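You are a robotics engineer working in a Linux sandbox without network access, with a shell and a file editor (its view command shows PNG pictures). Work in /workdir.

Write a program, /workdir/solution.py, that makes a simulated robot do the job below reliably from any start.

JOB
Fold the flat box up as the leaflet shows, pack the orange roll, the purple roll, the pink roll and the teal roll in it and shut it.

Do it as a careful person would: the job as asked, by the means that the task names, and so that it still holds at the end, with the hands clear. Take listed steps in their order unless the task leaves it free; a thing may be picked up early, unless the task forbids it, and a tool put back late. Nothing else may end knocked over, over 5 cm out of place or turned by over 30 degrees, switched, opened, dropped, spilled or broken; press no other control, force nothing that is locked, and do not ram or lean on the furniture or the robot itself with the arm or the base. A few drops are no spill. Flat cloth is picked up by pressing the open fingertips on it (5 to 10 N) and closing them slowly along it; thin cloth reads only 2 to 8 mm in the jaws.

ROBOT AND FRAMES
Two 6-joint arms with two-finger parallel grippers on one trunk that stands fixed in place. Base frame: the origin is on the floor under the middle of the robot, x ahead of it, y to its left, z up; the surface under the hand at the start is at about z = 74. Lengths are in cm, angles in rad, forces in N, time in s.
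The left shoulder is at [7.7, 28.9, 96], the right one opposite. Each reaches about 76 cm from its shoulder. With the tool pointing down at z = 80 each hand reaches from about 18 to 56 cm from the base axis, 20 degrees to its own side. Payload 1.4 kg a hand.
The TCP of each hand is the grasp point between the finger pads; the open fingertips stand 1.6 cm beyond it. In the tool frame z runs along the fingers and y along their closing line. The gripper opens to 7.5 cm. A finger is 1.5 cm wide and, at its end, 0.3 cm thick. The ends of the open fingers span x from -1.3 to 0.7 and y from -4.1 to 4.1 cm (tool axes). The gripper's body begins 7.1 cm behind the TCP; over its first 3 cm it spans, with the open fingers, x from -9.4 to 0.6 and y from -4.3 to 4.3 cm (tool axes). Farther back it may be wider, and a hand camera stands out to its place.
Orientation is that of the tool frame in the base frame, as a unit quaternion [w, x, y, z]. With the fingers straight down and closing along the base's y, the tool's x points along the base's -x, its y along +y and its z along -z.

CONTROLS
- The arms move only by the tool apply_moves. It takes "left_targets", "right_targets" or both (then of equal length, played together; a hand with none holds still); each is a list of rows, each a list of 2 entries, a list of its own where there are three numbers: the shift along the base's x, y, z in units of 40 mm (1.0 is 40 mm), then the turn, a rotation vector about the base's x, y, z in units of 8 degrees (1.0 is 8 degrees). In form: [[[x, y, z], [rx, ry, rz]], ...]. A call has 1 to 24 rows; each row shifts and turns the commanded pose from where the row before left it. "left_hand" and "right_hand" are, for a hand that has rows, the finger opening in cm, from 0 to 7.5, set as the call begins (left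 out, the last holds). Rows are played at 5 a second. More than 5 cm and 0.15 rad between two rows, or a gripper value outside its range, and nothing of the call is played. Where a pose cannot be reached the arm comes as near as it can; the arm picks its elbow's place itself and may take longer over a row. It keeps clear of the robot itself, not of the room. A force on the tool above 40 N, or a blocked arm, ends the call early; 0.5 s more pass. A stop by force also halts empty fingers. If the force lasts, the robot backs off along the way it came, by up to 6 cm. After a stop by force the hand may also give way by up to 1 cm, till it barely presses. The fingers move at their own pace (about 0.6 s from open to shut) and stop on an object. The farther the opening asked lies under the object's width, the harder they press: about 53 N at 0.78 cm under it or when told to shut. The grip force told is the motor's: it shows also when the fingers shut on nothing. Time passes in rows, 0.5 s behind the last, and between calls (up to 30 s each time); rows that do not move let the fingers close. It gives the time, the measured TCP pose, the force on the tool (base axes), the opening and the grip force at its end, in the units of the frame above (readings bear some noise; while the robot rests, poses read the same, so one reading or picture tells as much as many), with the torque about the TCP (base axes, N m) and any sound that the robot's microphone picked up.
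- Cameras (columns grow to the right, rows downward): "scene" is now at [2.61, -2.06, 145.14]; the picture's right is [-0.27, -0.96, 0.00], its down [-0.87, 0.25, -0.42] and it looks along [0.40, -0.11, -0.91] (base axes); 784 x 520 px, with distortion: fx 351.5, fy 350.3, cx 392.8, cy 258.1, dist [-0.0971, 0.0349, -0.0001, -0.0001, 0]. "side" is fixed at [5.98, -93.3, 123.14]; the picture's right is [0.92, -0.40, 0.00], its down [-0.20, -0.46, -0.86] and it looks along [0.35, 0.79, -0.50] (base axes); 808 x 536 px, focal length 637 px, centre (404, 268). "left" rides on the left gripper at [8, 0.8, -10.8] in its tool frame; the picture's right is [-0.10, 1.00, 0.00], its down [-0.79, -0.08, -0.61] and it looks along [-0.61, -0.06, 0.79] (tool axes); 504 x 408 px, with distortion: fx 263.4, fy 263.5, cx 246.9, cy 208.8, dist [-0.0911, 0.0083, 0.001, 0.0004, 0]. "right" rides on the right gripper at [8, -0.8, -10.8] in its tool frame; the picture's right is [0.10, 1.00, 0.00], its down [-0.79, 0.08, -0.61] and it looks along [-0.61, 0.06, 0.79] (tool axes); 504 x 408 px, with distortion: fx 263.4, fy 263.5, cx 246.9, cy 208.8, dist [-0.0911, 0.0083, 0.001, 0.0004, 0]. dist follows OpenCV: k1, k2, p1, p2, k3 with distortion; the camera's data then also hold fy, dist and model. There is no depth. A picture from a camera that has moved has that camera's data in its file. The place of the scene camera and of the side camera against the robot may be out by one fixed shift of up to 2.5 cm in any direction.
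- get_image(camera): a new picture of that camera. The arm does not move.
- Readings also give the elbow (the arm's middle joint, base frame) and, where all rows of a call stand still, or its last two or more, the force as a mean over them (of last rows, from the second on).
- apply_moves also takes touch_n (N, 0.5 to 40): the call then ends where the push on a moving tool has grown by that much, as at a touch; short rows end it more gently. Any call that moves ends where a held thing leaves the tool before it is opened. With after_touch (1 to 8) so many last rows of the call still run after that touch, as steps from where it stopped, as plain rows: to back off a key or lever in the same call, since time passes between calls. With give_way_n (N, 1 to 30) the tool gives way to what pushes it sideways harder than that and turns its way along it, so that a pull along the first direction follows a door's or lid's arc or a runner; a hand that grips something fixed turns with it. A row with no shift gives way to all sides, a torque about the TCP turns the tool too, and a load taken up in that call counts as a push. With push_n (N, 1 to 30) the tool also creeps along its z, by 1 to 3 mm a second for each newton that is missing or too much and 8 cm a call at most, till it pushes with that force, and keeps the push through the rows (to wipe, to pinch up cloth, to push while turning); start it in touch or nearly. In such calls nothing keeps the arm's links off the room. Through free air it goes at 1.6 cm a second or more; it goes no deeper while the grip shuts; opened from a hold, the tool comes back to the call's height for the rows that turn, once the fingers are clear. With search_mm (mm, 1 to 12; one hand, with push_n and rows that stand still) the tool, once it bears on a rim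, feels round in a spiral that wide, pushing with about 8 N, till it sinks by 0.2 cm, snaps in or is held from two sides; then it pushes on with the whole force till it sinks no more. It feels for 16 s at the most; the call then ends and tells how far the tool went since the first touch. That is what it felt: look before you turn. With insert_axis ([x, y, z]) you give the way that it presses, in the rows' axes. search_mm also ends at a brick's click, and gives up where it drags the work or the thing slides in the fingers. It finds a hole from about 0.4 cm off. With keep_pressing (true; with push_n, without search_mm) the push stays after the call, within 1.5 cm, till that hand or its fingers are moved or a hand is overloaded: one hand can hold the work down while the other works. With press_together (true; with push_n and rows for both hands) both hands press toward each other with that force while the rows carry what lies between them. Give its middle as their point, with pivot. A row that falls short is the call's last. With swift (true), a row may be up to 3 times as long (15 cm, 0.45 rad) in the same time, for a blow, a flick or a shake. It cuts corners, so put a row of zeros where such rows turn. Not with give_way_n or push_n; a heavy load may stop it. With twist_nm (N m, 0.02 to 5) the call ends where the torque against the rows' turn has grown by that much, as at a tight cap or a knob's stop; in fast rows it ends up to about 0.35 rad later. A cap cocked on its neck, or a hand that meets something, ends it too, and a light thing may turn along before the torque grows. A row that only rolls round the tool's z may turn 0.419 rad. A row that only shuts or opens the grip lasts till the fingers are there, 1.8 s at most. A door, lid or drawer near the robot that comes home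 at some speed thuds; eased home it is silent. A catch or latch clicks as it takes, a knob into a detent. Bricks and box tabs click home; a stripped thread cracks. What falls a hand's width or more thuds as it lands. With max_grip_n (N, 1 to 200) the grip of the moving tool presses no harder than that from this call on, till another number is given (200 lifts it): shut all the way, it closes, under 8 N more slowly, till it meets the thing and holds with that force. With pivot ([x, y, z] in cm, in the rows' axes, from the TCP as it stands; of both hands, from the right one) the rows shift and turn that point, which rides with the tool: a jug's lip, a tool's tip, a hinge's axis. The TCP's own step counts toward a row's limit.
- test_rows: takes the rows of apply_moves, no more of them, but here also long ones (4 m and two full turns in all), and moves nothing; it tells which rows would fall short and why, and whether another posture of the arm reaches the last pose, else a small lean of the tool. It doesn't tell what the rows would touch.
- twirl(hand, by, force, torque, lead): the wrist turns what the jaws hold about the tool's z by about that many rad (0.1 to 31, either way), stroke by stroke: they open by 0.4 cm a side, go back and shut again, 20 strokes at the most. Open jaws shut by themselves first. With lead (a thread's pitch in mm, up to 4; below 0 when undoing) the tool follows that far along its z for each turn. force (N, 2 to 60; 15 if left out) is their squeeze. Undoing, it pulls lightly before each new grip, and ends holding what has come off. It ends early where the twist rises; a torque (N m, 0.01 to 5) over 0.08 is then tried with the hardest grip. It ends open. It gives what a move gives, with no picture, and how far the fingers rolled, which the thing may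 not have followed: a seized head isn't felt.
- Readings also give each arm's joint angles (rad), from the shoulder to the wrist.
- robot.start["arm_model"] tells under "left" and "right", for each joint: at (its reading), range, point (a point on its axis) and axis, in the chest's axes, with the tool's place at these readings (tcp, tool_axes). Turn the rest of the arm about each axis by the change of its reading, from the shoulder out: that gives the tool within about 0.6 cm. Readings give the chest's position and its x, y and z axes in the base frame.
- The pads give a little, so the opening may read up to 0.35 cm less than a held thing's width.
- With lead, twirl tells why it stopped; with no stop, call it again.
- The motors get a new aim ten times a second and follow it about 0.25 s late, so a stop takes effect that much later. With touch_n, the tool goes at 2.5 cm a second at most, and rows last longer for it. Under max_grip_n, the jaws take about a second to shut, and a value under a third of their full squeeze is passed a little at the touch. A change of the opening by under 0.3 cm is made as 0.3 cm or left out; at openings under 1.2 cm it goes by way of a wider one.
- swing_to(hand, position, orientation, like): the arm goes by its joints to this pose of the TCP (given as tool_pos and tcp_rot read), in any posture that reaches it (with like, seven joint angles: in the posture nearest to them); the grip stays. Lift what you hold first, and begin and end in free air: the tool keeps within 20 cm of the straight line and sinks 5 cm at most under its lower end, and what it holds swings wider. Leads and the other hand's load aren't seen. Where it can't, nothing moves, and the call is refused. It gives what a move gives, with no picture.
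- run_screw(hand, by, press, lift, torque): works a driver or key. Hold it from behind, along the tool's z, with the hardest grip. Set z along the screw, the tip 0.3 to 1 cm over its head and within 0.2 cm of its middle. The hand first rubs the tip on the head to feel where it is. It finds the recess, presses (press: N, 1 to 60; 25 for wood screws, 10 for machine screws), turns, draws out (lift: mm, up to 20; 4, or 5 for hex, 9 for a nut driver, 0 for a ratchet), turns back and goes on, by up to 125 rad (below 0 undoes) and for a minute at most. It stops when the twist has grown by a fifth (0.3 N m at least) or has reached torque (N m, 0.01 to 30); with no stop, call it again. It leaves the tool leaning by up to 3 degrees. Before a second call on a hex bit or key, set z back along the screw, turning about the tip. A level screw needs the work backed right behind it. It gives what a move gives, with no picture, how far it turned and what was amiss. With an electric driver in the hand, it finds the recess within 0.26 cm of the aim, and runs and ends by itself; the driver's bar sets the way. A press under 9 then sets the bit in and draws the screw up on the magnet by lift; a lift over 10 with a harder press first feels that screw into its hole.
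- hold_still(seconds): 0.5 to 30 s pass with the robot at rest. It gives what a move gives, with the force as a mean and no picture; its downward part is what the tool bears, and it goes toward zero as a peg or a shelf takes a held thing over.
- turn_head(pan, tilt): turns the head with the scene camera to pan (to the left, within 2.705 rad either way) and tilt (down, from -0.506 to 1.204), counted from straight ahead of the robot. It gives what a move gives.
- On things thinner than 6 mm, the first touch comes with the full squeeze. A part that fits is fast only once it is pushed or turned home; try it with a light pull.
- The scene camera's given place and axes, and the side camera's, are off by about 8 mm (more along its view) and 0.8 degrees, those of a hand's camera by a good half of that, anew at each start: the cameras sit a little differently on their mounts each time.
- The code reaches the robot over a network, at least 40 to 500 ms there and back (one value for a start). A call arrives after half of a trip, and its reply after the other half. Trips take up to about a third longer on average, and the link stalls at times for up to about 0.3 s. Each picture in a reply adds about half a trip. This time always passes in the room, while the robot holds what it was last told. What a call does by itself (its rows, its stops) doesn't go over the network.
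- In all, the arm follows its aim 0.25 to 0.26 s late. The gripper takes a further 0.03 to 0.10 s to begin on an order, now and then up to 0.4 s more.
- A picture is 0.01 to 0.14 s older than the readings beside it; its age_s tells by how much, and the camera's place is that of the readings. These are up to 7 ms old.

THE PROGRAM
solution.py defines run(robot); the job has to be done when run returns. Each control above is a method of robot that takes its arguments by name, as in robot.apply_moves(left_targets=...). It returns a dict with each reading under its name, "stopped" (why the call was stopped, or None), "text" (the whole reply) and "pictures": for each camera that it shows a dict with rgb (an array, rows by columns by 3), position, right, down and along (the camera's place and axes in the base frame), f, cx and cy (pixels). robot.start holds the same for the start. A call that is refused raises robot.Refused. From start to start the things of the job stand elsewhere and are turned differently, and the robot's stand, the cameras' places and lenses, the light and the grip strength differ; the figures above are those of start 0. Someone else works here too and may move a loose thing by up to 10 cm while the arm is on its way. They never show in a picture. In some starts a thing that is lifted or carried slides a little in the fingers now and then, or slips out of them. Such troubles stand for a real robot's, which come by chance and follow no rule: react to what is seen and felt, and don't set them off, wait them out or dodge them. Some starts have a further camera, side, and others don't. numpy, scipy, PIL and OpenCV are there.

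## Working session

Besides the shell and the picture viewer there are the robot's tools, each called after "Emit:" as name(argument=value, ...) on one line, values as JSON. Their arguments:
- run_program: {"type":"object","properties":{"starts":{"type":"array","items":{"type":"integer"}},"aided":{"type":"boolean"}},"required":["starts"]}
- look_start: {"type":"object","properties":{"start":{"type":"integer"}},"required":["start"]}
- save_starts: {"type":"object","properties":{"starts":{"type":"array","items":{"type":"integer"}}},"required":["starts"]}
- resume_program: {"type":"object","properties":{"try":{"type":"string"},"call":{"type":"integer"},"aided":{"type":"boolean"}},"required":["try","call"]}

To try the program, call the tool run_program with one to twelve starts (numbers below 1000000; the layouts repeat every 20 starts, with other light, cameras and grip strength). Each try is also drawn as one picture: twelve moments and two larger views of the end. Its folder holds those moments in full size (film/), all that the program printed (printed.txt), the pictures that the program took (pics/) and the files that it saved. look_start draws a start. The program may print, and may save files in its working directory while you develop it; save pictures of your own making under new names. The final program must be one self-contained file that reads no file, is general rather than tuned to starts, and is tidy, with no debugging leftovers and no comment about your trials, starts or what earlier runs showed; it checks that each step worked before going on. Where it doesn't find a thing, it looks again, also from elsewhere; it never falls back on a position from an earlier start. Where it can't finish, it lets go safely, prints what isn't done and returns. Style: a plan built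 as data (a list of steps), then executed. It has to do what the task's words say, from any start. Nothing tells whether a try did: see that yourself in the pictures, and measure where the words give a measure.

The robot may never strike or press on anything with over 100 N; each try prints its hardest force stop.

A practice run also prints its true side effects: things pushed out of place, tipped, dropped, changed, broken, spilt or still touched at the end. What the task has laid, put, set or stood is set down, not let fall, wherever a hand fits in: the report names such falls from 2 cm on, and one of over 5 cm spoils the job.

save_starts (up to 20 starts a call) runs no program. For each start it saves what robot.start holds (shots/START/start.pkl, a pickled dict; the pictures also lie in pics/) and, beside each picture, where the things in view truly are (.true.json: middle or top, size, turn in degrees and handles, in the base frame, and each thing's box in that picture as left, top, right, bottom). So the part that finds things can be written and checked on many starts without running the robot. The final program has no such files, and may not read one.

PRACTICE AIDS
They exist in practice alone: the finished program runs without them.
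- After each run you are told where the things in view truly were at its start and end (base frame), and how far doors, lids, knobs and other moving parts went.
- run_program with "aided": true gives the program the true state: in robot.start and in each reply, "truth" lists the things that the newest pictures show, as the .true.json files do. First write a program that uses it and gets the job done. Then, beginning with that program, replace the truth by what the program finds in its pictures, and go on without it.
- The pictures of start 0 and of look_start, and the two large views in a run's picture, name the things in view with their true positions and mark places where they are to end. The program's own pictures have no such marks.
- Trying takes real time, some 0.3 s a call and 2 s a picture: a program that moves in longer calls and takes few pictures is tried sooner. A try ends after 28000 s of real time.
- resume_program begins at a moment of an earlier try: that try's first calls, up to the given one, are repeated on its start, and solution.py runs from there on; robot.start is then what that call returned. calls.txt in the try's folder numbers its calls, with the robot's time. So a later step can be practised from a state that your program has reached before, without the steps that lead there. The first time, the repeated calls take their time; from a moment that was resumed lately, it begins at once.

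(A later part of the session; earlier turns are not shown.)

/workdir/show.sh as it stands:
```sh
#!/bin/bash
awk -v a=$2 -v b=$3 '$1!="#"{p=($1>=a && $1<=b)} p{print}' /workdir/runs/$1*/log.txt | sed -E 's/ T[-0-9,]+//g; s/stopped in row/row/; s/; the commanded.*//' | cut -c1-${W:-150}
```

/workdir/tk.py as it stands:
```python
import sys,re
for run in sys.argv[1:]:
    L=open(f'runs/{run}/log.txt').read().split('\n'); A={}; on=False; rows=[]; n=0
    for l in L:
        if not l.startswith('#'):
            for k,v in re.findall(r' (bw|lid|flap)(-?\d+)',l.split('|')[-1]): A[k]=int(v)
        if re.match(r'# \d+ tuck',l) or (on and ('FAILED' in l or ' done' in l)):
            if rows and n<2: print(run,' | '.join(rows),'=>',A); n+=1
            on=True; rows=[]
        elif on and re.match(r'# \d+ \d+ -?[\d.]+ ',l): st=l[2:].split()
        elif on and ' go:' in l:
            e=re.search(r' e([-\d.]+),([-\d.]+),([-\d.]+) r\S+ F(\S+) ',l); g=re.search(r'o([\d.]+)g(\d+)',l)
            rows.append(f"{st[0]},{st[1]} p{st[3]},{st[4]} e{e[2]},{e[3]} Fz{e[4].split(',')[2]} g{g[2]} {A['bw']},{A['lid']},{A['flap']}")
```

```bash
cd /workdir && for s in 41 45 46 56 52; do python3 tk.py 113_start$s | sed 's/ | /\n    /g' ; done 2>&1 | cut -c1-200; for s in 57 58 40 41 45 46 49 56 43 48 52 55; do echo $s $(grep -o -E " B[-0-9.]+,[-0-9.]+,[-0-9.]+,[0-9.]+" runs/113_start$s/log.txt | awk -F, '{print $4}' | sort -n | tail -1); done
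```

```text
113_start41 70,51 p0,0 e-0.4,0.5 Fz2 g0 91,68,50
    70,66 p1.5,0.9 e0.0,0.1 Fz3 g0 89,72,56
    70,85 p3.2,0.9 e-0.3,-0.1 Fz0 g1 87,79,61
    70,100 p4.5,0.8 e1.1,-0.6 Fz1 g3 85,82,63
    70,100 p5.3,-0.2 e1.0,-0.4 Fz1 g3 85,82,68
    76,100 p5.3,0.1 e0.3,0.6 Fz3 g3 85,84,70
    81,100 p5.3,1.1 e0.2,1.9 Fz7 g3 85,84,70
    85,100 p5.3,2.6 e0.1,3.1 Fz13 g2 85,84,70
    77,100 p5.3,-0.9 e0.4,0.6 Fz3 g3 85,84,70
    70,100 p6.0,-0.9 e0.7,0.2 Fz1 g3 85,80,81
    70,100 p6.8,-0.7 e0.7,0.3 Fz1 g4 85,80,81
    76,100 p6.8,0.6 e0.0,0.8 Fz3 g4 85,84,84
    81,100 p6.8,1.6 e0.0,2.1 Fz8 g3 85,84,84
    85,100 p6.8,3.1 e-0.4,1.6 Fz2 g3 85,85,107
    77,100 p6.8,-0.4 e-0.1,0.3 Fz2 g3 85,82,114
    70,100 p7.5,-0.4 e0.2,0.1 Fz2 g4 85,80,112
    70,100 p8.3,-0.2 e0.1,0.2 Fz3 g4 85,80,112
    76,100 p8.3,1.0 e-0.2,0.2 Fz3 g4 85,83,111
    81,100 p8.3,2.0 e-0.3,0.1 Fz2 g4 85,87,111
    85,100 p8.3,3.5 e-0.2,-0.1 Fz0 g3 86,91,111
    86,85 p0,3.0 e-0.7,-0.1 Fz2 g0 86,91,88
    88,90 p0,6 e0.2,-0.6 Fz5 g0 86,95,84
    88,90 p0,9 e0.0,-0.5 Fz10 g0 86,95,84
    88,90 p0,1 e0.0,-0.5 Fz0 g0 86,95,84 => {'bw': 86, 'lid': 95, 'flap': 84}
113_start45 70,55 p0,0 e-0.2,0.4 Fz1 g0 91,67,49
    70,70 p1.5,0.6 e0.0,0.3 Fz2 g1 90,69,60
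    70,85 p3.2,1.1 e0.1,-0.3 Fz1 g1 87,76,68
    70,100 p4.5,0.5 e0.9,-0.3 Fz2 g2 84,78,82
    70,100 p5.3,-0.1 e0.4,0.0 Fz1 g3 84,76,88
    76,100 p5.3,0.9 e0.1,-0.5 Fz1 g3 86,83,92
    81,100 p5.3,1.9 e0.1,-0.7 Fz1 g2 86,88,91
    85,100 p5.3,3.4 e0.2,-0.1 Fz4 g1 86,89,92
    86,85 p0,3 e-0.6,-0.4 Fz1 g0 86,90,90
    88,90 p0,6 e0.1,-1.2 Fz3 g0 88,95,84
    88,90 p0,9 e0.0,-1.3 Fz6 g0 88,95,84
    88,90 p0,1 e0.1,-0.5 Fz0 g0 88,95,83 => {'bw': 88, 'lid': 95, 'flap': 83}
113_start46 70,54 p0,0 e0.0,-0.3 Fz1 g0 91,71,50
    70,69 p1.5,-0.4 e-0.4,-0.1 Fz1 g0 91,71,53
    70,85 p3.2,-0.6 e-0.5,-0.1 Fz1 g2 86,76,69
    70,100 p4.5,-0.8 e0.1,0.0 Fz2 g2 84,76,89
    70,100 p5.3,-0.7 e-0.3,0.1 Fz2 g2 84,76,92
    76,100 p5.3,0.5 e-0.6,-0.1 Fz1 g2 85,82,95
    81,100 p5.3,1.5 e-0.5,-0.4 Fz2 g2 85,87,93
    85,100 p5.3,3.0 e-0.5,0.1 Fz2 g1 86,89,93
    86,85 p0,3 e-1.1,-0.5 Fz3 g0 86,91,92
    88,90 p0,6 e-0.3,-0.9 Fz4 g0 86,94,84
    88,90 p0,9 e-0.1,-0.9 Fz9 g0 86,94,84
    88,90 p0,1 e0.2,-0.7 Fz1 g0 86,94,83 => {'bw': 86, 'lid': 94, 'flap': 83}
113_start56 70,49 p0,0 e-0.2,-0.2 Fz1 g0 91,69,48
    70,64 p1.5,-0.3 e0.1,-0.1 Fz1 g0 89,71,55
    70,85 p3.2,-0.5 e0.1,0.0 Fz1 g2 84,76,75
    70,100 p4.5,-0.5 e0.8,-0.1 Fz2 g2 84,76,95
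    70,100 p5.3,-0.8 e0.5,0.0 Fz1 g2 84,76,102
    76,100 p5.3,0.1 e-0.1,-0.1 Fz2 g2 84,82,110
    81,100 p5.3,1.1 e0.0,-0.2 Fz2 g2 86,86,110
    85,100 p5.3,2.6 e0.0,-0.3 Fz1 g2 86,90,110
    86,85 p0,3 e0.0,-0.8 Fz3 g0 86,91,87
    88,90 p0,6 e0.5,-1.2 Fz4 g0 87,95,84
    88,90 p0,9 e0.5,-1.3 Fz8 g0 87,95,84
    88,90 p0,1 e0.5,-0.8 Fz1 g0 87,95,84 => {'bw': 87, 'lid': 95, 'flap': 84}
113_start52 70,55 p0,0 e-0.4,0.1 Fz1 g0 91,68,50
    70,70 p1.5,0.2 e0.0,-0.1 Fz1 g1 90,71,60
    70,85 p3.2,0.0 e-0.1,-0.2 Fz2 g2 85,76,79
    70,100 p4.5,-0.2 e0.7,-0.2 Fz1 g2 84,76,98
    70,100 p5.3,-0.6 e0.2,0.1 Fz2 g2 84,76,104
    76,100 p5.3,0.4 e-0.2,-0.3 Fz0 g3 85,82,110
    81,100 p5.3,1.4 e-0.2,-0.3 Fz2 g2 85,86,110
    85,100 p5.3,2.9 e-0.2,-0.5 Fz1 g2 86,90,110
    86,85 p0,3 e0.0,-0.6 Fz2 g1 86,90,88
    88,90 p0,6 e0.7,-1.2 Fz3 g0 87,95,84
    88,90 p0,9 e0.4,-1.1 Fz9 g0 87,95,84
    88,90 p0,1 e0.2,-1.0 Fz3 g0 87,95,84 => {'bw': 87, 'lid': 95, 'flap': 84}
57 5.3
58 3.9
40 4.9
41 4.7
45 1.0
46 3.3
49 4.4
56 0.6
43 1.1
48 1.2
52 3.4
55 3.5
```

```bash
cd /workdir && W=200 ./show.sh 113_start48 1386 1396 | cut -c1-200; W=200 ./show.sh 113_start41 1280 1290 | cut -c1-200;  W=200 ./show.sh 113_start55 1518 1528 | cut -c1-200; for s in 22 23 24 27 28 30 32 33 34 39; do grep -m1 -E "tuck" runs/112_start$s/notes.txt | cut -c1-100; python3 tk.py 112_start$s | head -1 | sed -E 's/ Fz-?[0-9]+ g[0-9]+//g' | cut -c1-330; done
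```

```text
1386 travel:929 L24 e10.3,29.3,8.6 r-23,12,33 F-6,-1,-2 o5.0g0 d33/0.72/0.80 | 
1387 travel:929 L24 e0.2,-0.3,-0.1 r0,-1,0 F5,-4,1 o5.0g0 | 
# look left 123/177 -1.4,0.4,-0.1 0.4,0.5,-0.3 [609, 603]
# 1388 tuck (20, -1) fbe90/89 bw91/90 lid61/61 flap50/37 B39,-16,-8 d0.5,1.7,1.9
1389 tuck_flap:2042 L4 e-0.2,-0.1,0.0 r0,0,0 F-5,4,-1 o5.0g0 | 
# 70 37 1.6 0 0
1390 go:2054 L5 e0.2,-0.5,0.4 r-1,-1,0 F5,-6,2 o5.0g0 R5 e-0.2,0.4,-0.4 r0,0,0 F2,-1,-2 o7.4g0 | lid69
# 70 52 1.8 1.5 0.7
1391 go:2054 L5 e-0.5,0.2,0.1 r1,0,0 F0,0,4 o5.0g1 R5 e-0.3,0.5,-0.3 r0,0,0 F0,0,-1 o7.4g1 | lid71 flap56
# 70 85 2 3.2 0.7
1392 go:2054 L5 e-0.6,0.5,-0.7 r1,1,0 F-2,5,2 o5.0g1 R5 e-0.3,0.5,-0.4 r0,0,0 F0,-3,-1 o7.4g1 | bw89 lid81 flap50
# 70 100 2 4.5 -0.3
1393 go:2054 L5 e-0.5,1.4,-0.3 r2,2,0 F-5,11,1 o5.0g3 R5 e-0.3,0.4,-0.4 r0,0,0 F1,-4,0 o7.4g1 | fbe89 nbe89 bw86 lid84
# 70 100 2 5.3 -0.9
1394 go:2054 L5 e0.1,1.0,0.2 r1,1,0 F-2,8,3 o5.0g4 R5 e-0.2,0.3,-0.4 r0,0,0 F2,-5,1 o7.4g1 | lid82
# 76 100 2 5.3 0.3
1395 go:2054 L5 e0.1,0.8,-0.2 r2,0,1 F5,2,2 o5.0g3 R5 e-0.2,0.3,-0.4 r0,0,0 F3,-4,0 o7.4g2 | lid89 flap41
# 81 100 2 5.3 1.3
1396 go:2054 L5 e0.6,0.8,0.7 r2,-2,1 F5,3,4 o5.0g2 R5 e-0.2,0.3,-0.5 r0,0,0 F2,-6,-1 o7.4g2 | bw86 lid91 flap27
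# 85 100 2 5.3 2.8
1280 lower_lid:2035 L6 e0.6,-0.2,0.2 r0,-1,0 F3,-2,-1 o0.0g28 | 
1281 travel:929 L22 e-0.2,-0.1,-0.4 r0,1,-1 F0,0,1 o5.0g0 | 
# look left 127/143 -0.4,-1.3,0.0 -0.1,0.4,3.7 [650]
# 1282 tuck (20, -1) fbe90/88 bw91/90 lid62/61 B38,-13,-3 d0.4,0.8,1.5
1283 tuck_flap:2042 L4 e-0.2,0.4,-0.2 r0,1,0 F-5,5,-2 o5.0g0 | lid62
1284 settle:842 L2 e0.0,-0.1,0.2 r0,0,0 F-4,6,-2 o5.0g0 | 
# 70 51 1.6 0 0
1285 go:2054 L5 e0.2,-0.4,0.5 r-1,-1,0 F0,-1,2 o5.0g0 R5 e-0.6,0.1,-0.5 r0,1,0 F1,0,0 o7.4g0 | lid68
# 70 66 1.8 1.5 0.9
1286 go:2054 L5 e-0.1,0.0,0.1 r0,0,-1 F1,0,3 o5.0g0 R5 e-0.6,0.1,-0.5 r0,1,0 F2,-2,0 o7.4g0 | bw89 lid72 flap56
# 70 85 2 3.2 0.9
1287 go:2054 L5 e0.1,-0.3,-0.1 r0,-1,-1 F5,-2,0 o5.0g1 R5 e-0.7,0.1,-0.5 r0,1,0 F1,-2,0 o7.4g1 | bw87 lid79 flap61
# 70 100 2 4.5 0.8
1288 go:2054 L5 e-0.5,1.1,-0.6 r2,1,-1 F-4,10,1 o5.0g3 R5 e-0.6,0.0,-0.6 r-1,1,0 F2,-3,0 o7.4g1 | fbe89 nbe89 bw85 lid82 flap63
# 70 100 2 5.3 -0.2
1289 go:2054 L5 e-0.5,1.0,-0.4 r2,1,0 F-4,11,1 o5.0g3 R5 e-0.6,0.0,-0.6 r-1,1,0 F2,-5,0 o7.5g2 | flap68
# 76 100 2 5.3 0.1
1290 go:2054 L5 e0.0,0.3,0.6 r1,0,0 F3,2,3 o5.0g3 R5 e-0.6,0.0,-0.6 r-1,1,0 F2,-5,0 o7.5g1 | lid84 flap70
# 81 100 2 5.3 1.1
1518 lower_lid:2035 L6 e0.4,-0.3,-0.1 r0,-1,0 F4,-3,-2 o0.0g28 | 
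1519 travel:929 L21 e-0.2,-0.2,-0.4 r0,0,0 F1,-1,1 o5.0g0 | fwg86
# look left 172/214 -2.5,-3.0,0.0 0.0,0.2,8.9 [652, 665]
# 1520 tuck (20, -1) bw91/90 lid57/58 fwg86/82 B42,-12,-7 d0.4,1.5,3.4
1521 tuck_flap:2042 L4 e-0.1,-0.3,0.3 r0,0,0 F-5,4,0 o5.0g0 | 
1522 settle:842 L2 e-0.1,0.1,-0.2 r0,0,0 F-3,1,1 o5.0g0 | lid58
# 70 50 1.6 0 0
1523 go:2054 L5 e0.3,-0.2,0.1 r0,0,0 F5,-5,1 o5.0g0 R5 e-0.3,0.3,0.0 r0,1,0 F0,0,-1 o7.4g0 | lid71
# 70 65 1.8 1.5 0.1
1524 go:2054 L5 e0.2,-0.3,0.1 r-1,-1,0 F5,-3,1 o5.0g1 R5 e-0.3,0.4,0.0 r0,1,1 F1,-1,1 o7.4g1 | flap54
# 70 85 2 3.2 0.3
1525 go:2054 L5 e0.1,-0.2,0.0 r0,0,0 F4,-2,2 o5.0g1 R5 e-0.2,0.3,0.0 r0,1,0 F1,-3,1 o7.4g2 | bw88 lid76 flap67
# 70 100 2 4.5 0.3
1526 go:2054 L5 e-0.5,1.0,-0.5 r2,2,0 F-6,10,1 o5.0g2 R5 e-0.2,0.2,-0.1 r0,1,0 F2,-4,1 o7.4g1 | fbe89 nbe89 bw85 lid80 flap72
# 70 100 2 5.3 -0.6
1527 go:2054 L5 e-0.4,0.7,-0.4 r1,2,0 F-4,8,2 o5.0g2 R5 e-0.2,0.2,-0.1 r0,1,0 F-1,-5,2 o7.4g1 | flap77
# 76 100 2 5.3 -0.2
1528 go:2054 L5 e-0.1,0.1,-0.1 r1,0,0 F5,2,1 o5.0g3 R5 e-0.2,0.2,-0.1 r0,1,0 F0,-5,2 o7.4g1 | lid84 flap90
# 81 100 2 5.3 0.8
1522 tuck (10, -1) bw91/90 lid61/59 B42,-12,3 d1.2,0.5,0.4
112_start22 70,51 p0,0 e0.1,-1.1 91,75,49 | 70,66 p1.5,0 e0.0,-1.3 91,76,53 | 70,85 p0.2,-1.0 e0.5,-1.0 87,80,56 | 70,100 p0.6,-2.0 e1.1,-1.3 85,83,66 | 70,100 p2.1,-3.0 e0.7,-1.2 85,83,80 | 70,100 p3.0,-4.0 e0.7,-1.2 85,82,89 | 77,100 p3.8,-3.0 e-0.2,-0.3 85,85,101 | 81,100 p3.8,-2.0 e-0.4,-0.5 85,89,104 | 85,100 p3.8,0.0 e-0.1
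1139 tuck (10, -1) nbe90/91 bw91/90 lid64/62 flap48/49 B42,-12,-2 d0.6,0.7,0.2
112_start23 70,49 p0,0 e0.0,0.3 91,67,48 | 70,64 p1.5,0 e0.0,0.0 90,71,61 | 70,85 p1.5,-0.0 e0.4,-0.1 86,76,68 | 70,85 p2.7,-0.2 e0.1,0.0 84,77,73 | 70,100 p3.1,-0.3 e0.9,-0.2 84,77,85 | 70,100 p4.6,-0.7 e0.2,-0.1 84,77,102 | 77,100 p5.1,0.1 e-0.2,0.0 85,83,112 | 81,100 p5.1,1.1 e-0.3,-0.3 85,87,114 | 85,100 p5.1,3.1 e-0.2,0.5 8
1189 tuck (10, -1) fbe90/89 bw91/90 lid57/55 B40,-11,-3 d0.1,0.2,-0.8
112_start24 70,51 p0,0 e0.4,-1.1 91,74,49 | 70,66 p1.5,0 e0.0,-1.1 91,76,52 | 70,85 p0.5,-1.0 e0.7,-0.9 91,76,57 | 70,85 p1.8,-2.0 e0.2,-0.6 86,79,67 | 70,100 p1.8,-3.0 e0.8,-0.5 86,79,78 | 70,100 p3.3,-3.8 e0.2,-0.4 85,79,93 | 77,100 p3.6,-3.0 e-0.1,-0.2 86,85,100 | 81,100 p3.6,-2.0 e-0.1,-0.5 86,89,100 | 85,100 p3.6,0.0 e0.2,-
1537 tuck (10, -1) bw91/90 lid55/54 flap49/54 B40,-10,-2 d0.4,0.4,0.6
112_start27 70,54 p0,0 e0.2,-0.7 91,72,49 | 70,69 p1.5,0 e0.0,-0.7 91,74,54 | 70,85 p0.9,-1.0 e0.4,-0.5 91,74,63 | 70,100 p1.6,-1.9 e0.7,-0.3 87,76,78 | 70,100 p3.1,-2.4 e0.2,-0.2 84,78,90 | 77,100 p3.6,-1.8 e-0.1,-0.4 86,84,98 | 81,100 p3.6,-0.8 e-0.1,-0.5 86,88,98 | 85,100 p3.6,1.2 e0.3,-0.8 86,91,88 | 88,90 p0,6 e-0.3,-1.2 87
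1490 tuck (20, -1) bw91/90 lid66/63 B44,-13,8 d0.7,1.1,1.7
112_start28 70,48 p0,0 e0.2,0.3 91,68,50 | 70,63 p1.5,0 e0.1,0.3 89,72,63 | 70,85 p2.0,0.4 e0.6,-0.3 85,80,69 | 70,85 p3.5,-0.2 e0.4,-0.2 85,80,80 | 70,85 p4.4,-0.6 e-0.1,0.4 85,77,90 | 70,100 p4.5,0.0 e1.2,-0.5 85,80,96 | 70,100 p6.0,-0.9 e0.6,-0.4 85,80,115 | 70,100 p7.2,-1.6 e0.3,-0.2 85,80,116 | 77,100 p7.8,-1.0 e-1.6,2.3 84
1273 tuck (10, -1) fbe90/89 bw91/90 lid62/61 B39,-12,-2 d-0.7,0.0,-0.6
112_start30 70,48 p0,0 e0.1,0.5 91,66,49 | 70,63 p1.5,0 e-0.5,0.4 91,68,62 | 70,85 p0.5,0.6 e0.5,0.1 90,72,62 | 70,85 p2.0,0.6 e0.4,-0.1 88,73,67 | 70,85 p3.1,0.4 e0.0,0.0 87,73,74 | 70,100 p3.1,0.4 e0.8,-0.2 84,77,78 | 70,100 p4.6,0.0 e0.2,-0.1 84,76,93 | 77,100 p5.0,0.9 e-0.2,-0.1 84,82,101 | 81,100 p5.0,1.9 e-0.2,-0.1 86,86,1
1385 tuck (10, -1) bw91/90 lid62/58 flap50/65 B41,-10,5 d0.2,0.1,-1.0
112_start32 70,55 p0,0 e-0.6,0.4 91,67,50 | 70,70 p1.5,0 e-1.1,0.2 91,69,60 | 70,85 p0.0,0.4 e-0.3,-0.1 91,72,60 | 70,100 p0.0,0.3 e0.4,-0.2 86,76,60 | 70,100 p1.0,-0.1 e-0.1,-0.2 84,78,68 | 77,100 p0.7,0.6 e0.0,-0.5 86,84,66 | 81,100 p0.7,1.6 e-0.1,0.3 86,84,66 | 85,100 p0.7,3.6 e0.6,-0.5 86,89,41 | 88,90 p0,6 e0.1,-0.4 86,91,1
1193 tuck (20, -1) fbe90/89 bw91/90 lid61/63 flap50/52 B38,-17,-11 d-0.3,-0.1,-0.1
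112_start33 70,52 p0,0 e0.2,-0.1 91,70,50 | 70,67 p1.5,0 e-0.1,-0.1 91,73,57 | 70,85 p1.0,-0.2 e0.5,-0.2 90,74,64 | 70,85 p2.4,-0.6 e0.2,-0.2 88,74,71 | 70,100 p2.7,-1.0 e0.5,-0.2 85,78,85 | 70,100 p4.2,-1.3 e0.0,0.0 85,78,99 | 77,100 p4.1,-0.4 e-0.2,0.1 85,84,104 | 81,100 p4.1,0.6 e-0.3,-0.2 86,88,104 | 85,100 p4.1,2.6 e0.2,-0.
1151 tuck (10, -1) bw91/90 lid61/60 flap49/51 B40,-12,-1 d0.1,0.7,1.0
112_start34 70,51 p0,0 e-0.3,0.2 91,69,49 | 70,66 p1.5,0 e-0.2,0.1 89,71,61 | 70,85 p1.1,0.2 e0.5,-0.3 86,76,64 | 70,85 p2.3,-0.3 e0.2,-0.1 85,77,72 | 70,100 p2.9,-0.5 e0.5,0.0 85,77,90 | 70,100 p4.4,-0.5 e0.1,-0.1 85,77,102 | 77,100 p4.5,0.3 e-0.3,-0.2 85,83,109 | 81,100 p4.5,1.3 e-0.2,-0.3 86,87,109 | 85,100 p4.5,3.3 e-0.1,0.0
1521 tuck (10, -1) bw91/90 lid56/54 flap49/51 B41,-12,-1 d0.2,0.3,0.2
112_start39 70,51 p0,0 e-0.4,0.1 91,69,49 | 70,66 p1.5,0 e-0.7,0.1 91,71,53 | 70,85 p0.0,0.2 e0.2,-0.2 91,73,54 | 70,100 p0.3,-0.1 e0.8,-0.3 90,73,62 | 70,100 p1.8,-0.6 e0.6,-0.2 88,75,70 | 70,100 p3.3,-1.0 e-0.1,0.0 84,77,84 | 77,100 p2.9,-0.1 e-0.3,0.1 86,83,84 | 81,100 p2.9,0.9 e-0.2,0.8 86,83,84 | 85,100 p2.9,2.9 e0.0,1.1 86
```

```bash
cd /workdir && cat src/d_fold.py; sed -n 1,60p devbot.py; cat common.py
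```

```text
# ---------------------------------------------------------------- placing a hand

def tool(line, roll=0, lean=0, flip=1):
    """Fingers down and closing along the level way line. roll lifts the finger on that side,
    lean swings the fingers to the left of line, and flip = -1 puts the camera on the other side."""
    y = line * flip
    return turn(np.cross(line, UP), roll) @ turn(line, lean) @ np.c_[np.cross(UP, y), y, -UP]


def placed(point, R, tip=(0, 0, TIP)):
    """The pose that brings a point of the tool to a point in the room."""
    return point - R @ np.asarray(tip, float), R


def lifted(pose, by):
    return pose[0] + UP * by, pose[1]


def carried(pose, before, after, name):
    """Where a pose gets to that rides on a panel."""
    k = NAMES.index(name)
    Q = after.turns[k] @ before.turns[k].T
    return after.shifts[k] + (pose[0] - before.shifts[k]) @ Q.T, Q @ pose[1]


def joints_of(arm, poses):
    return arm.joints(np.array([p for p, _ in poses]), np.array([R for _, R in poses]))


def merit(robot, arm, poses, opening=WIDE, **options):
    """How well the arm takes all these poses: negative if one is out of reach or not clear."""
    q = joints_of(arm, poses)
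    margin = arm.margin(q).min()
    if margin < 0 or np.abs(np.diff(q[:, 5])).max(initial=0) > 2.5:
        return margin - 9
    return min(margin * 10 - .4, robot.clearance(arm, q, opening, **{"touching": NAMES, **options}).min())


def best_of(options, rate):
    """The highest rating, and the option that has it. Plans are rated so that 1 is good and 0 is impossible."""
    return max(((rate(option), option) for option in options), key=lambda pair: pair[0], default=(0, None))

# ======== dev harness
import pickle,glob,sys,traceback
np.set_printoptions(precision=2,suppress=True,linewidth=200)
TRUE={'left side':'far side','right side':'near side','left front ear':'far front ear','right front ear':'near front ear','left back ear':'far back ear','right back ear':'near back ear','left lid wing':'far wing','right lid wing':'near wing','lid flap':'flap'}
class Api:
    def __init__(s,r): s.r=r; s.start=r.start; s.T={}; s.n=0; s.t=r.start['time_s']; s.see(r.start); s.ex=None; s.keys=set()
    def see(s,o):
        s.fresh=set()
        for t in o.get('truth') or []:
            n=t['name'].replace('flat box ',''); n=TRUE.get(n,n); s.T[n]=t; s.fresh.add(n)
    def __getattr__(s,name):
        if name=='Refused': return s.r.Refused
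        def f(**k):
            s.k=k; o=getattr(s.r,name)(**k); s.n+=1; s.see(o); s.t=o.get('time_s',s.t); s.o=o
            if o.get('stopped'): note('STOP',s.n,o['stopped'][:110])
            ex=[l for l in o['text'].split('\n') if l.split(':')[0] not in o and l.strip()] if name=='apply_moves' else s.ex
            if ex and ex!=s.ex: note('TEXT',s.n,[l[:200] for l in ex[:3]])
            s.ex=ex
            for key in o:
                if key not in s.start and key not in('stopped','text','truth','heard','taken') and 'stop' not in key and 'mean' not in key and 'allow' not in key and (key not in s.keys or 'reach' in key): s.keys.add(key); note('KEY',s.n,key,str(o[key])[:200])
            if o.get('heard'): note('HEARD',s.n,o['heard'])
            return o
        return f
HIST={}
def save(r,tag=''):
    st=dict(arms={h:{k:v for k,v in a.__dict__.items() if k!='first_view'} for h,a in r.arms.items()},box=r.box and (r.box.place,r.box.angles),rest={k:v for k,v in r.__dict__.items() if k not in('api','arms','box','seen','bracing','carrying')},bracing=r.bracing and r.bracing.name,n=r.api.n,T=r.api.T)
    HIST[r.api.t]=pickle.dumps(st); pickle.dump(HIST,open('state.pkl','wb'))
def boot(robot):
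    if robot.start['time_s']==0: r=Robot(Api(robot))
    else:
        r=Robot.__new__(Robot); r.api=Api(robot); r.arms={h:Arm.__new__(Arm) for h in HANDS}
        H=min((pickle.load(open(f,'rb')) for f in glob.glob(f'/workdir/runs/{RESUME}*/state.pkl')),key=lambda H:min(abs(t-robot.start['time_s']) for t in H)); HIST.update({t:v for t,v in H.items() if t<=robot.start['time_s']+.7})
        st=pickle.loads(HIST[max(HIST)]); assert abs(max(HIST)-robot.start['time_s'])<1.5,(max(HIST),robot.start['time_s'])
        for h,a in st['arms'].items(): r.arms[h].__dict__.update({'unsure':False,'first_view':View(pickle.load(open('/workdir/shots/0/start.pkl','rb'))['pictures'][h]),**a})
        r.clicks=0; r.carrying=None; r.brink=25; r.wary=0; r.box=st['box'] and Box(*st['box']); r.__dict__.update(st['rest']); r.bracing=r.arms.get(st.get('bracing')); r.api.n=st['n']; r.api.T={**st['T'],**r.api.T}
    globals()["CUR"]=r; return r
def truebox(r):
    T=r.api.T; b=T['flat box']
    return Box([*b['centre'][:2],(b['yaw']+360)%360-180],{n:T[n]['now'] if n in T else 0. for n in NAMES[1:]})
def say(r,tag,arm=None,parts=(),extra=''):
    T=r.api.T; out=f'{r.api.n} {tag}:'
    if arm:
        p,R=arm.now; g=arm.pose(arm.goal)
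        out+=f' dp{((p-g[0])@r.box.R).round(1)} dr{(np.degrees(rotation_vector(R@g[1].T))@r.box.R).round(0)} F{(arm.felt[:3]@r.box.R).round(0)} o{arm.opening:.2f} g{arm.squeeze:.0f}'
    out+=' | '+' '.join(f"{n}={T[n]['now']:.0f}{'' if n in r.api.fresh else '*'}/{r.box.angles[n]:.0f}" for n in parts if n in T)
    if 'flat box' in T: b=truebox(r); out+=f" B{b.place[:2]}{b.place[2]:.0f}/{r.box.place.round(1)}"
    print(out,extra)
def looked(r,camera,fit,tries):
    if globals().get('MOCK'): return
    trace('look',camera,f'{fit.agree}/{fit.count}',V(fit.change[:3]),V(np.degrees(fit.change[3:])),[round(t[0]) for t in tries]); snap(r,fit)
    if 'flat box' in r.api.T:
        d={k:v for k,v in fit.view.__dict__.items() if k not in('brown','light','rgb')}
        pickle.dump((d,fit.box.place,fit.box.angles,truebox(r).angles,r.api.fresh),open(f'look_{r.api.n:04d}.pkl','wb'))
SAID={}
def check(r,tag):
    if 'flat box' in r.api.T and r.box and not globals().get('MOCK'):
        t=truebox(r); now={n:f'{t.angles[n]:.0f}/{r.box.angles[n]:.0f}' for n in SHORT}
        ch=[n for n in SHORT if np.abs(np.array([t.angles[n],r.box.angles[n]])-SAID.get(n,0)).max()>2.5]; SAID.update({n:np.array([t.angles[n],r.box.angles[n]]) for n in ch})
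        note(r.api.n,tag,*(SHORT[n]+now[n] for n in ch),'B'+V(t.place,0),'d'+V(t.place-r.box.place))
def run(robot):
    import time
    r=boot(robot)
    for k in range(getattr(r,'step',0),len(PLAN)):
        r.step=k; save(r); t=time.time(); c=time.process_time()
        note('==',k,PLAN[k][0],'call',r.api.n)
        if k==globals().get('UNTIL'): return
        try: ok=attempt(r,*PLAN[k])
        except Exception: note(traceback.format_exc()); print(traceback.format_exc()[-600:]); return
        check(r,f'done {time.time()-t:.0f}s cpu {time.process_time()-c:.0f}')
        if not ok: print('Not done from step',k,PLAN[k][0]); break
    else: print('all done')
    try: clear_hands(r)
    except Failed as e: print(e)
```

```bash
cd /workdir && for s in 22 23 24 27 28 30 33 34 39; do python3 tk.py 112_start$s | head -1 | sed -E 's/^(\S+) .* \| (70,100[^|]*\| 77)/\1 \2/' | cut -c1-520; echo; done; for s in 22 23 24 27 28 30 33 34 39; do echo $s $(awk '/^# == 20/{f=1} f' runs/112_start$s/log.txt | grep -o -E " B[-0-9.]+,[-0-9.]+,[-0-9.]+,[0-9.]+" | awk -F, '{print $4}' | sort -n | tail -1); done
```

```text
112_start22 70,100 p3.0,-4.0 e0.7,-1.2 Fz1 g3 85,82,89 | 77,100 p3.8,-3.0 e-0.2,-0.3 Fz-1 g2 85,85,101 | 81,100 p3.8,-2.0 e-0.4,-0.5 Fz0 g2 85,89,104 | 85,100 p3.8,0.0 e-0.1,-0.4 Fz2 g4 85,89,100 | 88,90 p0,6 e-0.5,-1.2 Fz6 g0 87,95,84 | 88,90 p0,9 e-0.8,-1.0 Fz10 g1 87,95,84 | 88,90 p0,1 e-1.2,-0.8 Fz6 g0 87,95,84 => {'bw': 87, 'lid': 95, 'flap': 84}

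112_start23 70,100 p2.1,0.0 e-0.2,0.7 Fz3 g3 84,72,132 | 77,100 p2.1,2.0 e-0.5,1.0 Fz3 g4 84,77,132 | 81,100 p2.1,3.0 e-0.4,1.1 Fz5 g5 84,80,131 | 85,100 p2.1,5.0 e-0.7,2.2 Fz11 g11 84,80,130 | 77,100 p2.1,1.0 e-0.5,0.8 Fz2 g7 84,79,130 | 70,49 p0,0 e-2.6,-0.5 Fz0 g2 84,71,121 | 70,49 p0,0 e-0.3,0.3 Fz0 g2 82,69,118 => {'bw': 73, 'lid': 63, 'flap': 78}

112_start24 70,100 p3.3,-3.8 e0.2,-0.4 Fz3 g3 85,79,93 | 77,100 p3.6,-3.0 e-0.1,-0.2 Fz1 g2 86,85,100 | 81,100 p3.6,-2.0 e-0.1,-0.5 Fz0 g2 86,89,100 | 85,100 p3.6,0.0 e0.2,-0.5 Fz3 g4 86,90,92 | 88,90 p0,6 e-0.3,-1.2 Fz7 g0 87,95,84 | 88,90 p0,9 e-0.4,-1.1 Fz10 g0 87,95,84 | 88,90 p0,1 e0.0,-0.9 Fz1 g0 87,95,84 => {'bw': 87, 'lid': 95, 'flap': 84}

112_start27 70,100 p3.1,-2.4 e0.2,-0.2 Fz3 g2 84,78,90 | 77,100 p3.6,-1.8 e-0.1,-0.4 Fz0 g2 86,84,98 | 81,100 p3.6,-0.8 e-0.1,-0.5 Fz0 g2 86,88,98 | 85,100 p3.6,1.2 e0.3,-0.8 Fz2 g0 86,91,88 | 88,90 p0,6 e-0.3,-1.2 Fz6 g0 87,95,84 | 88,90 p0,9 e-0.4,-1.1 Fz10 g0 87,95,84 | 88,90 p0,1 e-0.7,-1.1 Fz4 g1 87,95,84 => {'bw': 87, 'lid': 95, 'flap': 84}

112_start28 70,100 p4.8,0.0 e-2.3,1.0 Fz1 g6 80,61,152 | 77,100 p3.3,2.0 e-2.7,2.3 Fz5 g2 80,66,152 | 81,100 p3.3,3.0 e-2.5,2.7 Fz5 g3 80,68,152 | 85,100 p3.3,5.0 e-3.4,3.3 Fz9 g12 78,65,154 | 77,100 p3.3,1.0 e-3.0,2.2 Fz1 g2 80,67,152 | 70,48 p0,0 e-2.8,0.5 Fz-1 g2 76,57,149 | 70,48 p0,0 e-1.4,0.7 Fz0 g2 75,56,150 => {'bw': 60, 'lid': 55, 'flap': 94}

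112_start30 70,100 p4.6,0.0 e0.2,-0.1 Fz3 g1 84,76,93 | 77,100 p5.0,0.9 e-0.2,-0.1 Fz0 g2 84,82,101 | 81,100 p5.0,1.9 e-0.2,-0.1 Fz1 g1 86,86,103 | 85,100 p5.0,3.9 e0.3,-0.5 Fz2 g5 86,89,97 | 88,90 p0,6 e0.0,-1.2 Fz4 g0 88,95,85 | 88,90 p0,9 e-0.1,-1.2 Fz6 g0 88,95,85 | 88,90 p0,1 e0.2,-0.9 Fz-2 g0 88,95,85 => {'bw': 88, 'lid': 95, 'flap': 84}

112_start33 70,100 p4.2,-1.3 e0.0,0.0 Fz3 g2 85,78,99 | 77,100 p4.1,-0.4 e-0.2,0.1 Fz2 g2 85,84,104 | 81,100 p4.1,0.6 e-0.3,-0.2 Fz-1 g1 86,88,104 | 85,100 p4.1,2.6 e0.2,-0.8 Fz2 g5 86,92,95 | 88,90 p0,6 e-0.4,-0.9 Fz7 g0 87,95,82 | 88,90 p0,9 e-0.6,-0.6 Fz11 g0 87,95,82 | 88,90 p0,1 e-0.4,-0.7 Fz1 g1 87,95,82 => {'bw': 87, 'lid': 95, 'flap': 82}

112_start34 70,100 p4.4,-0.5 e0.1,-0.1 Fz2 g2 85,77,102 | 77,100 p4.5,0.3 e-0.3,-0.2 Fz0 g2 85,83,109 | 81,100 p4.5,1.3 e-0.2,-0.3 Fz0 g2 86,87,109 | 85,100 p4.5,3.3 e-0.1,0.0 Fz5 g6 86,88,107 | 88,90 p0,6 e-0.2,-1.0 Fz4 g0 87,95,83 | 88,90 p0,9 e-0.3,-1.0 Fz7 g0 87,95,83 | 88,90 p0,1 e-0.3,-0.8 Fz0 g0 87,95,83 => {'bw': 87, 'lid': 95, 'flap': 83}

112_start39 70,100 p5.2,-0.0 e0.1,-0.1 Fz2 g2 84,78,92 | 77,100 p5.5,0.7 e-0.2,-0.4 Fz0 g2 86,86,94 | 81,100 p5.5,1.7 e-0.2,-0.5 Fz-1 g2 86,89,94 | 85,100 p5.5,3.7 e0.2,-0.8 Fz3 g0 86,92,90 | 88,90 p0,6 e-0.7,-1.1 Fz5 g0 87,95,84 | 88,90 p0,9 e-1.0,-1.0 Fz8 g0 87,95,84 | 88,90 p0,1 e-0.2,-0.8 Fz-1 g0 87,95,84 => {'bw': 87, 'lid': 95, 'flap': 84}

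22 0.2
23 1.0
24 0.2
27 0.2
28
30
33
34
39
```

```bash
cd /workdir && cat > lifts.py <<'EOF'
import sys,re
for run in sys.argv[1:]:
    step=None; best={}
    for l in open(f'runs/{run}/log.txt'):
        m=re.match(r'# == (\d+)',l)
        if m: step=int(m[1])
        m=re.search(r' B[-\d.]+,[-\d.]+,[-\d.]+,([\d.]+)',l)
        if m and float(m[1])>1.2:
            best[step]=max(best.get(step,(0,)),(float(m[1]),l.split()[0],l.split()[1]))
    print(run,best)
EOF
python3 lifts.py $(ls runs | grep '^113_')
```

```text
113_start40 {20: (4.9, '1539', 'rise:864')}
113_start41 {11: (4.7, '685', 'rise:864')}
113_start43 {}
113_start45 {}
113_start46 {10: (3.3, '535', 'rise:864')}
113_start48 {}
113_start49 {20: (4.4, '1197', 'travel:929')}
113_start52 {10: (3.4, '580', 'rise:864')}
113_start55 {12: (1.6, '1046', 'steer:1330'), 20: (3.5, '1535', 'rise:864')}
113_start56 {}
113_start57 {13: (1.9, '980', 'steer:1330'), 20: (5.3, '1302', 'rise:864')}
113_start58 {20: (3.9, '1151', 'rise:864')}
```

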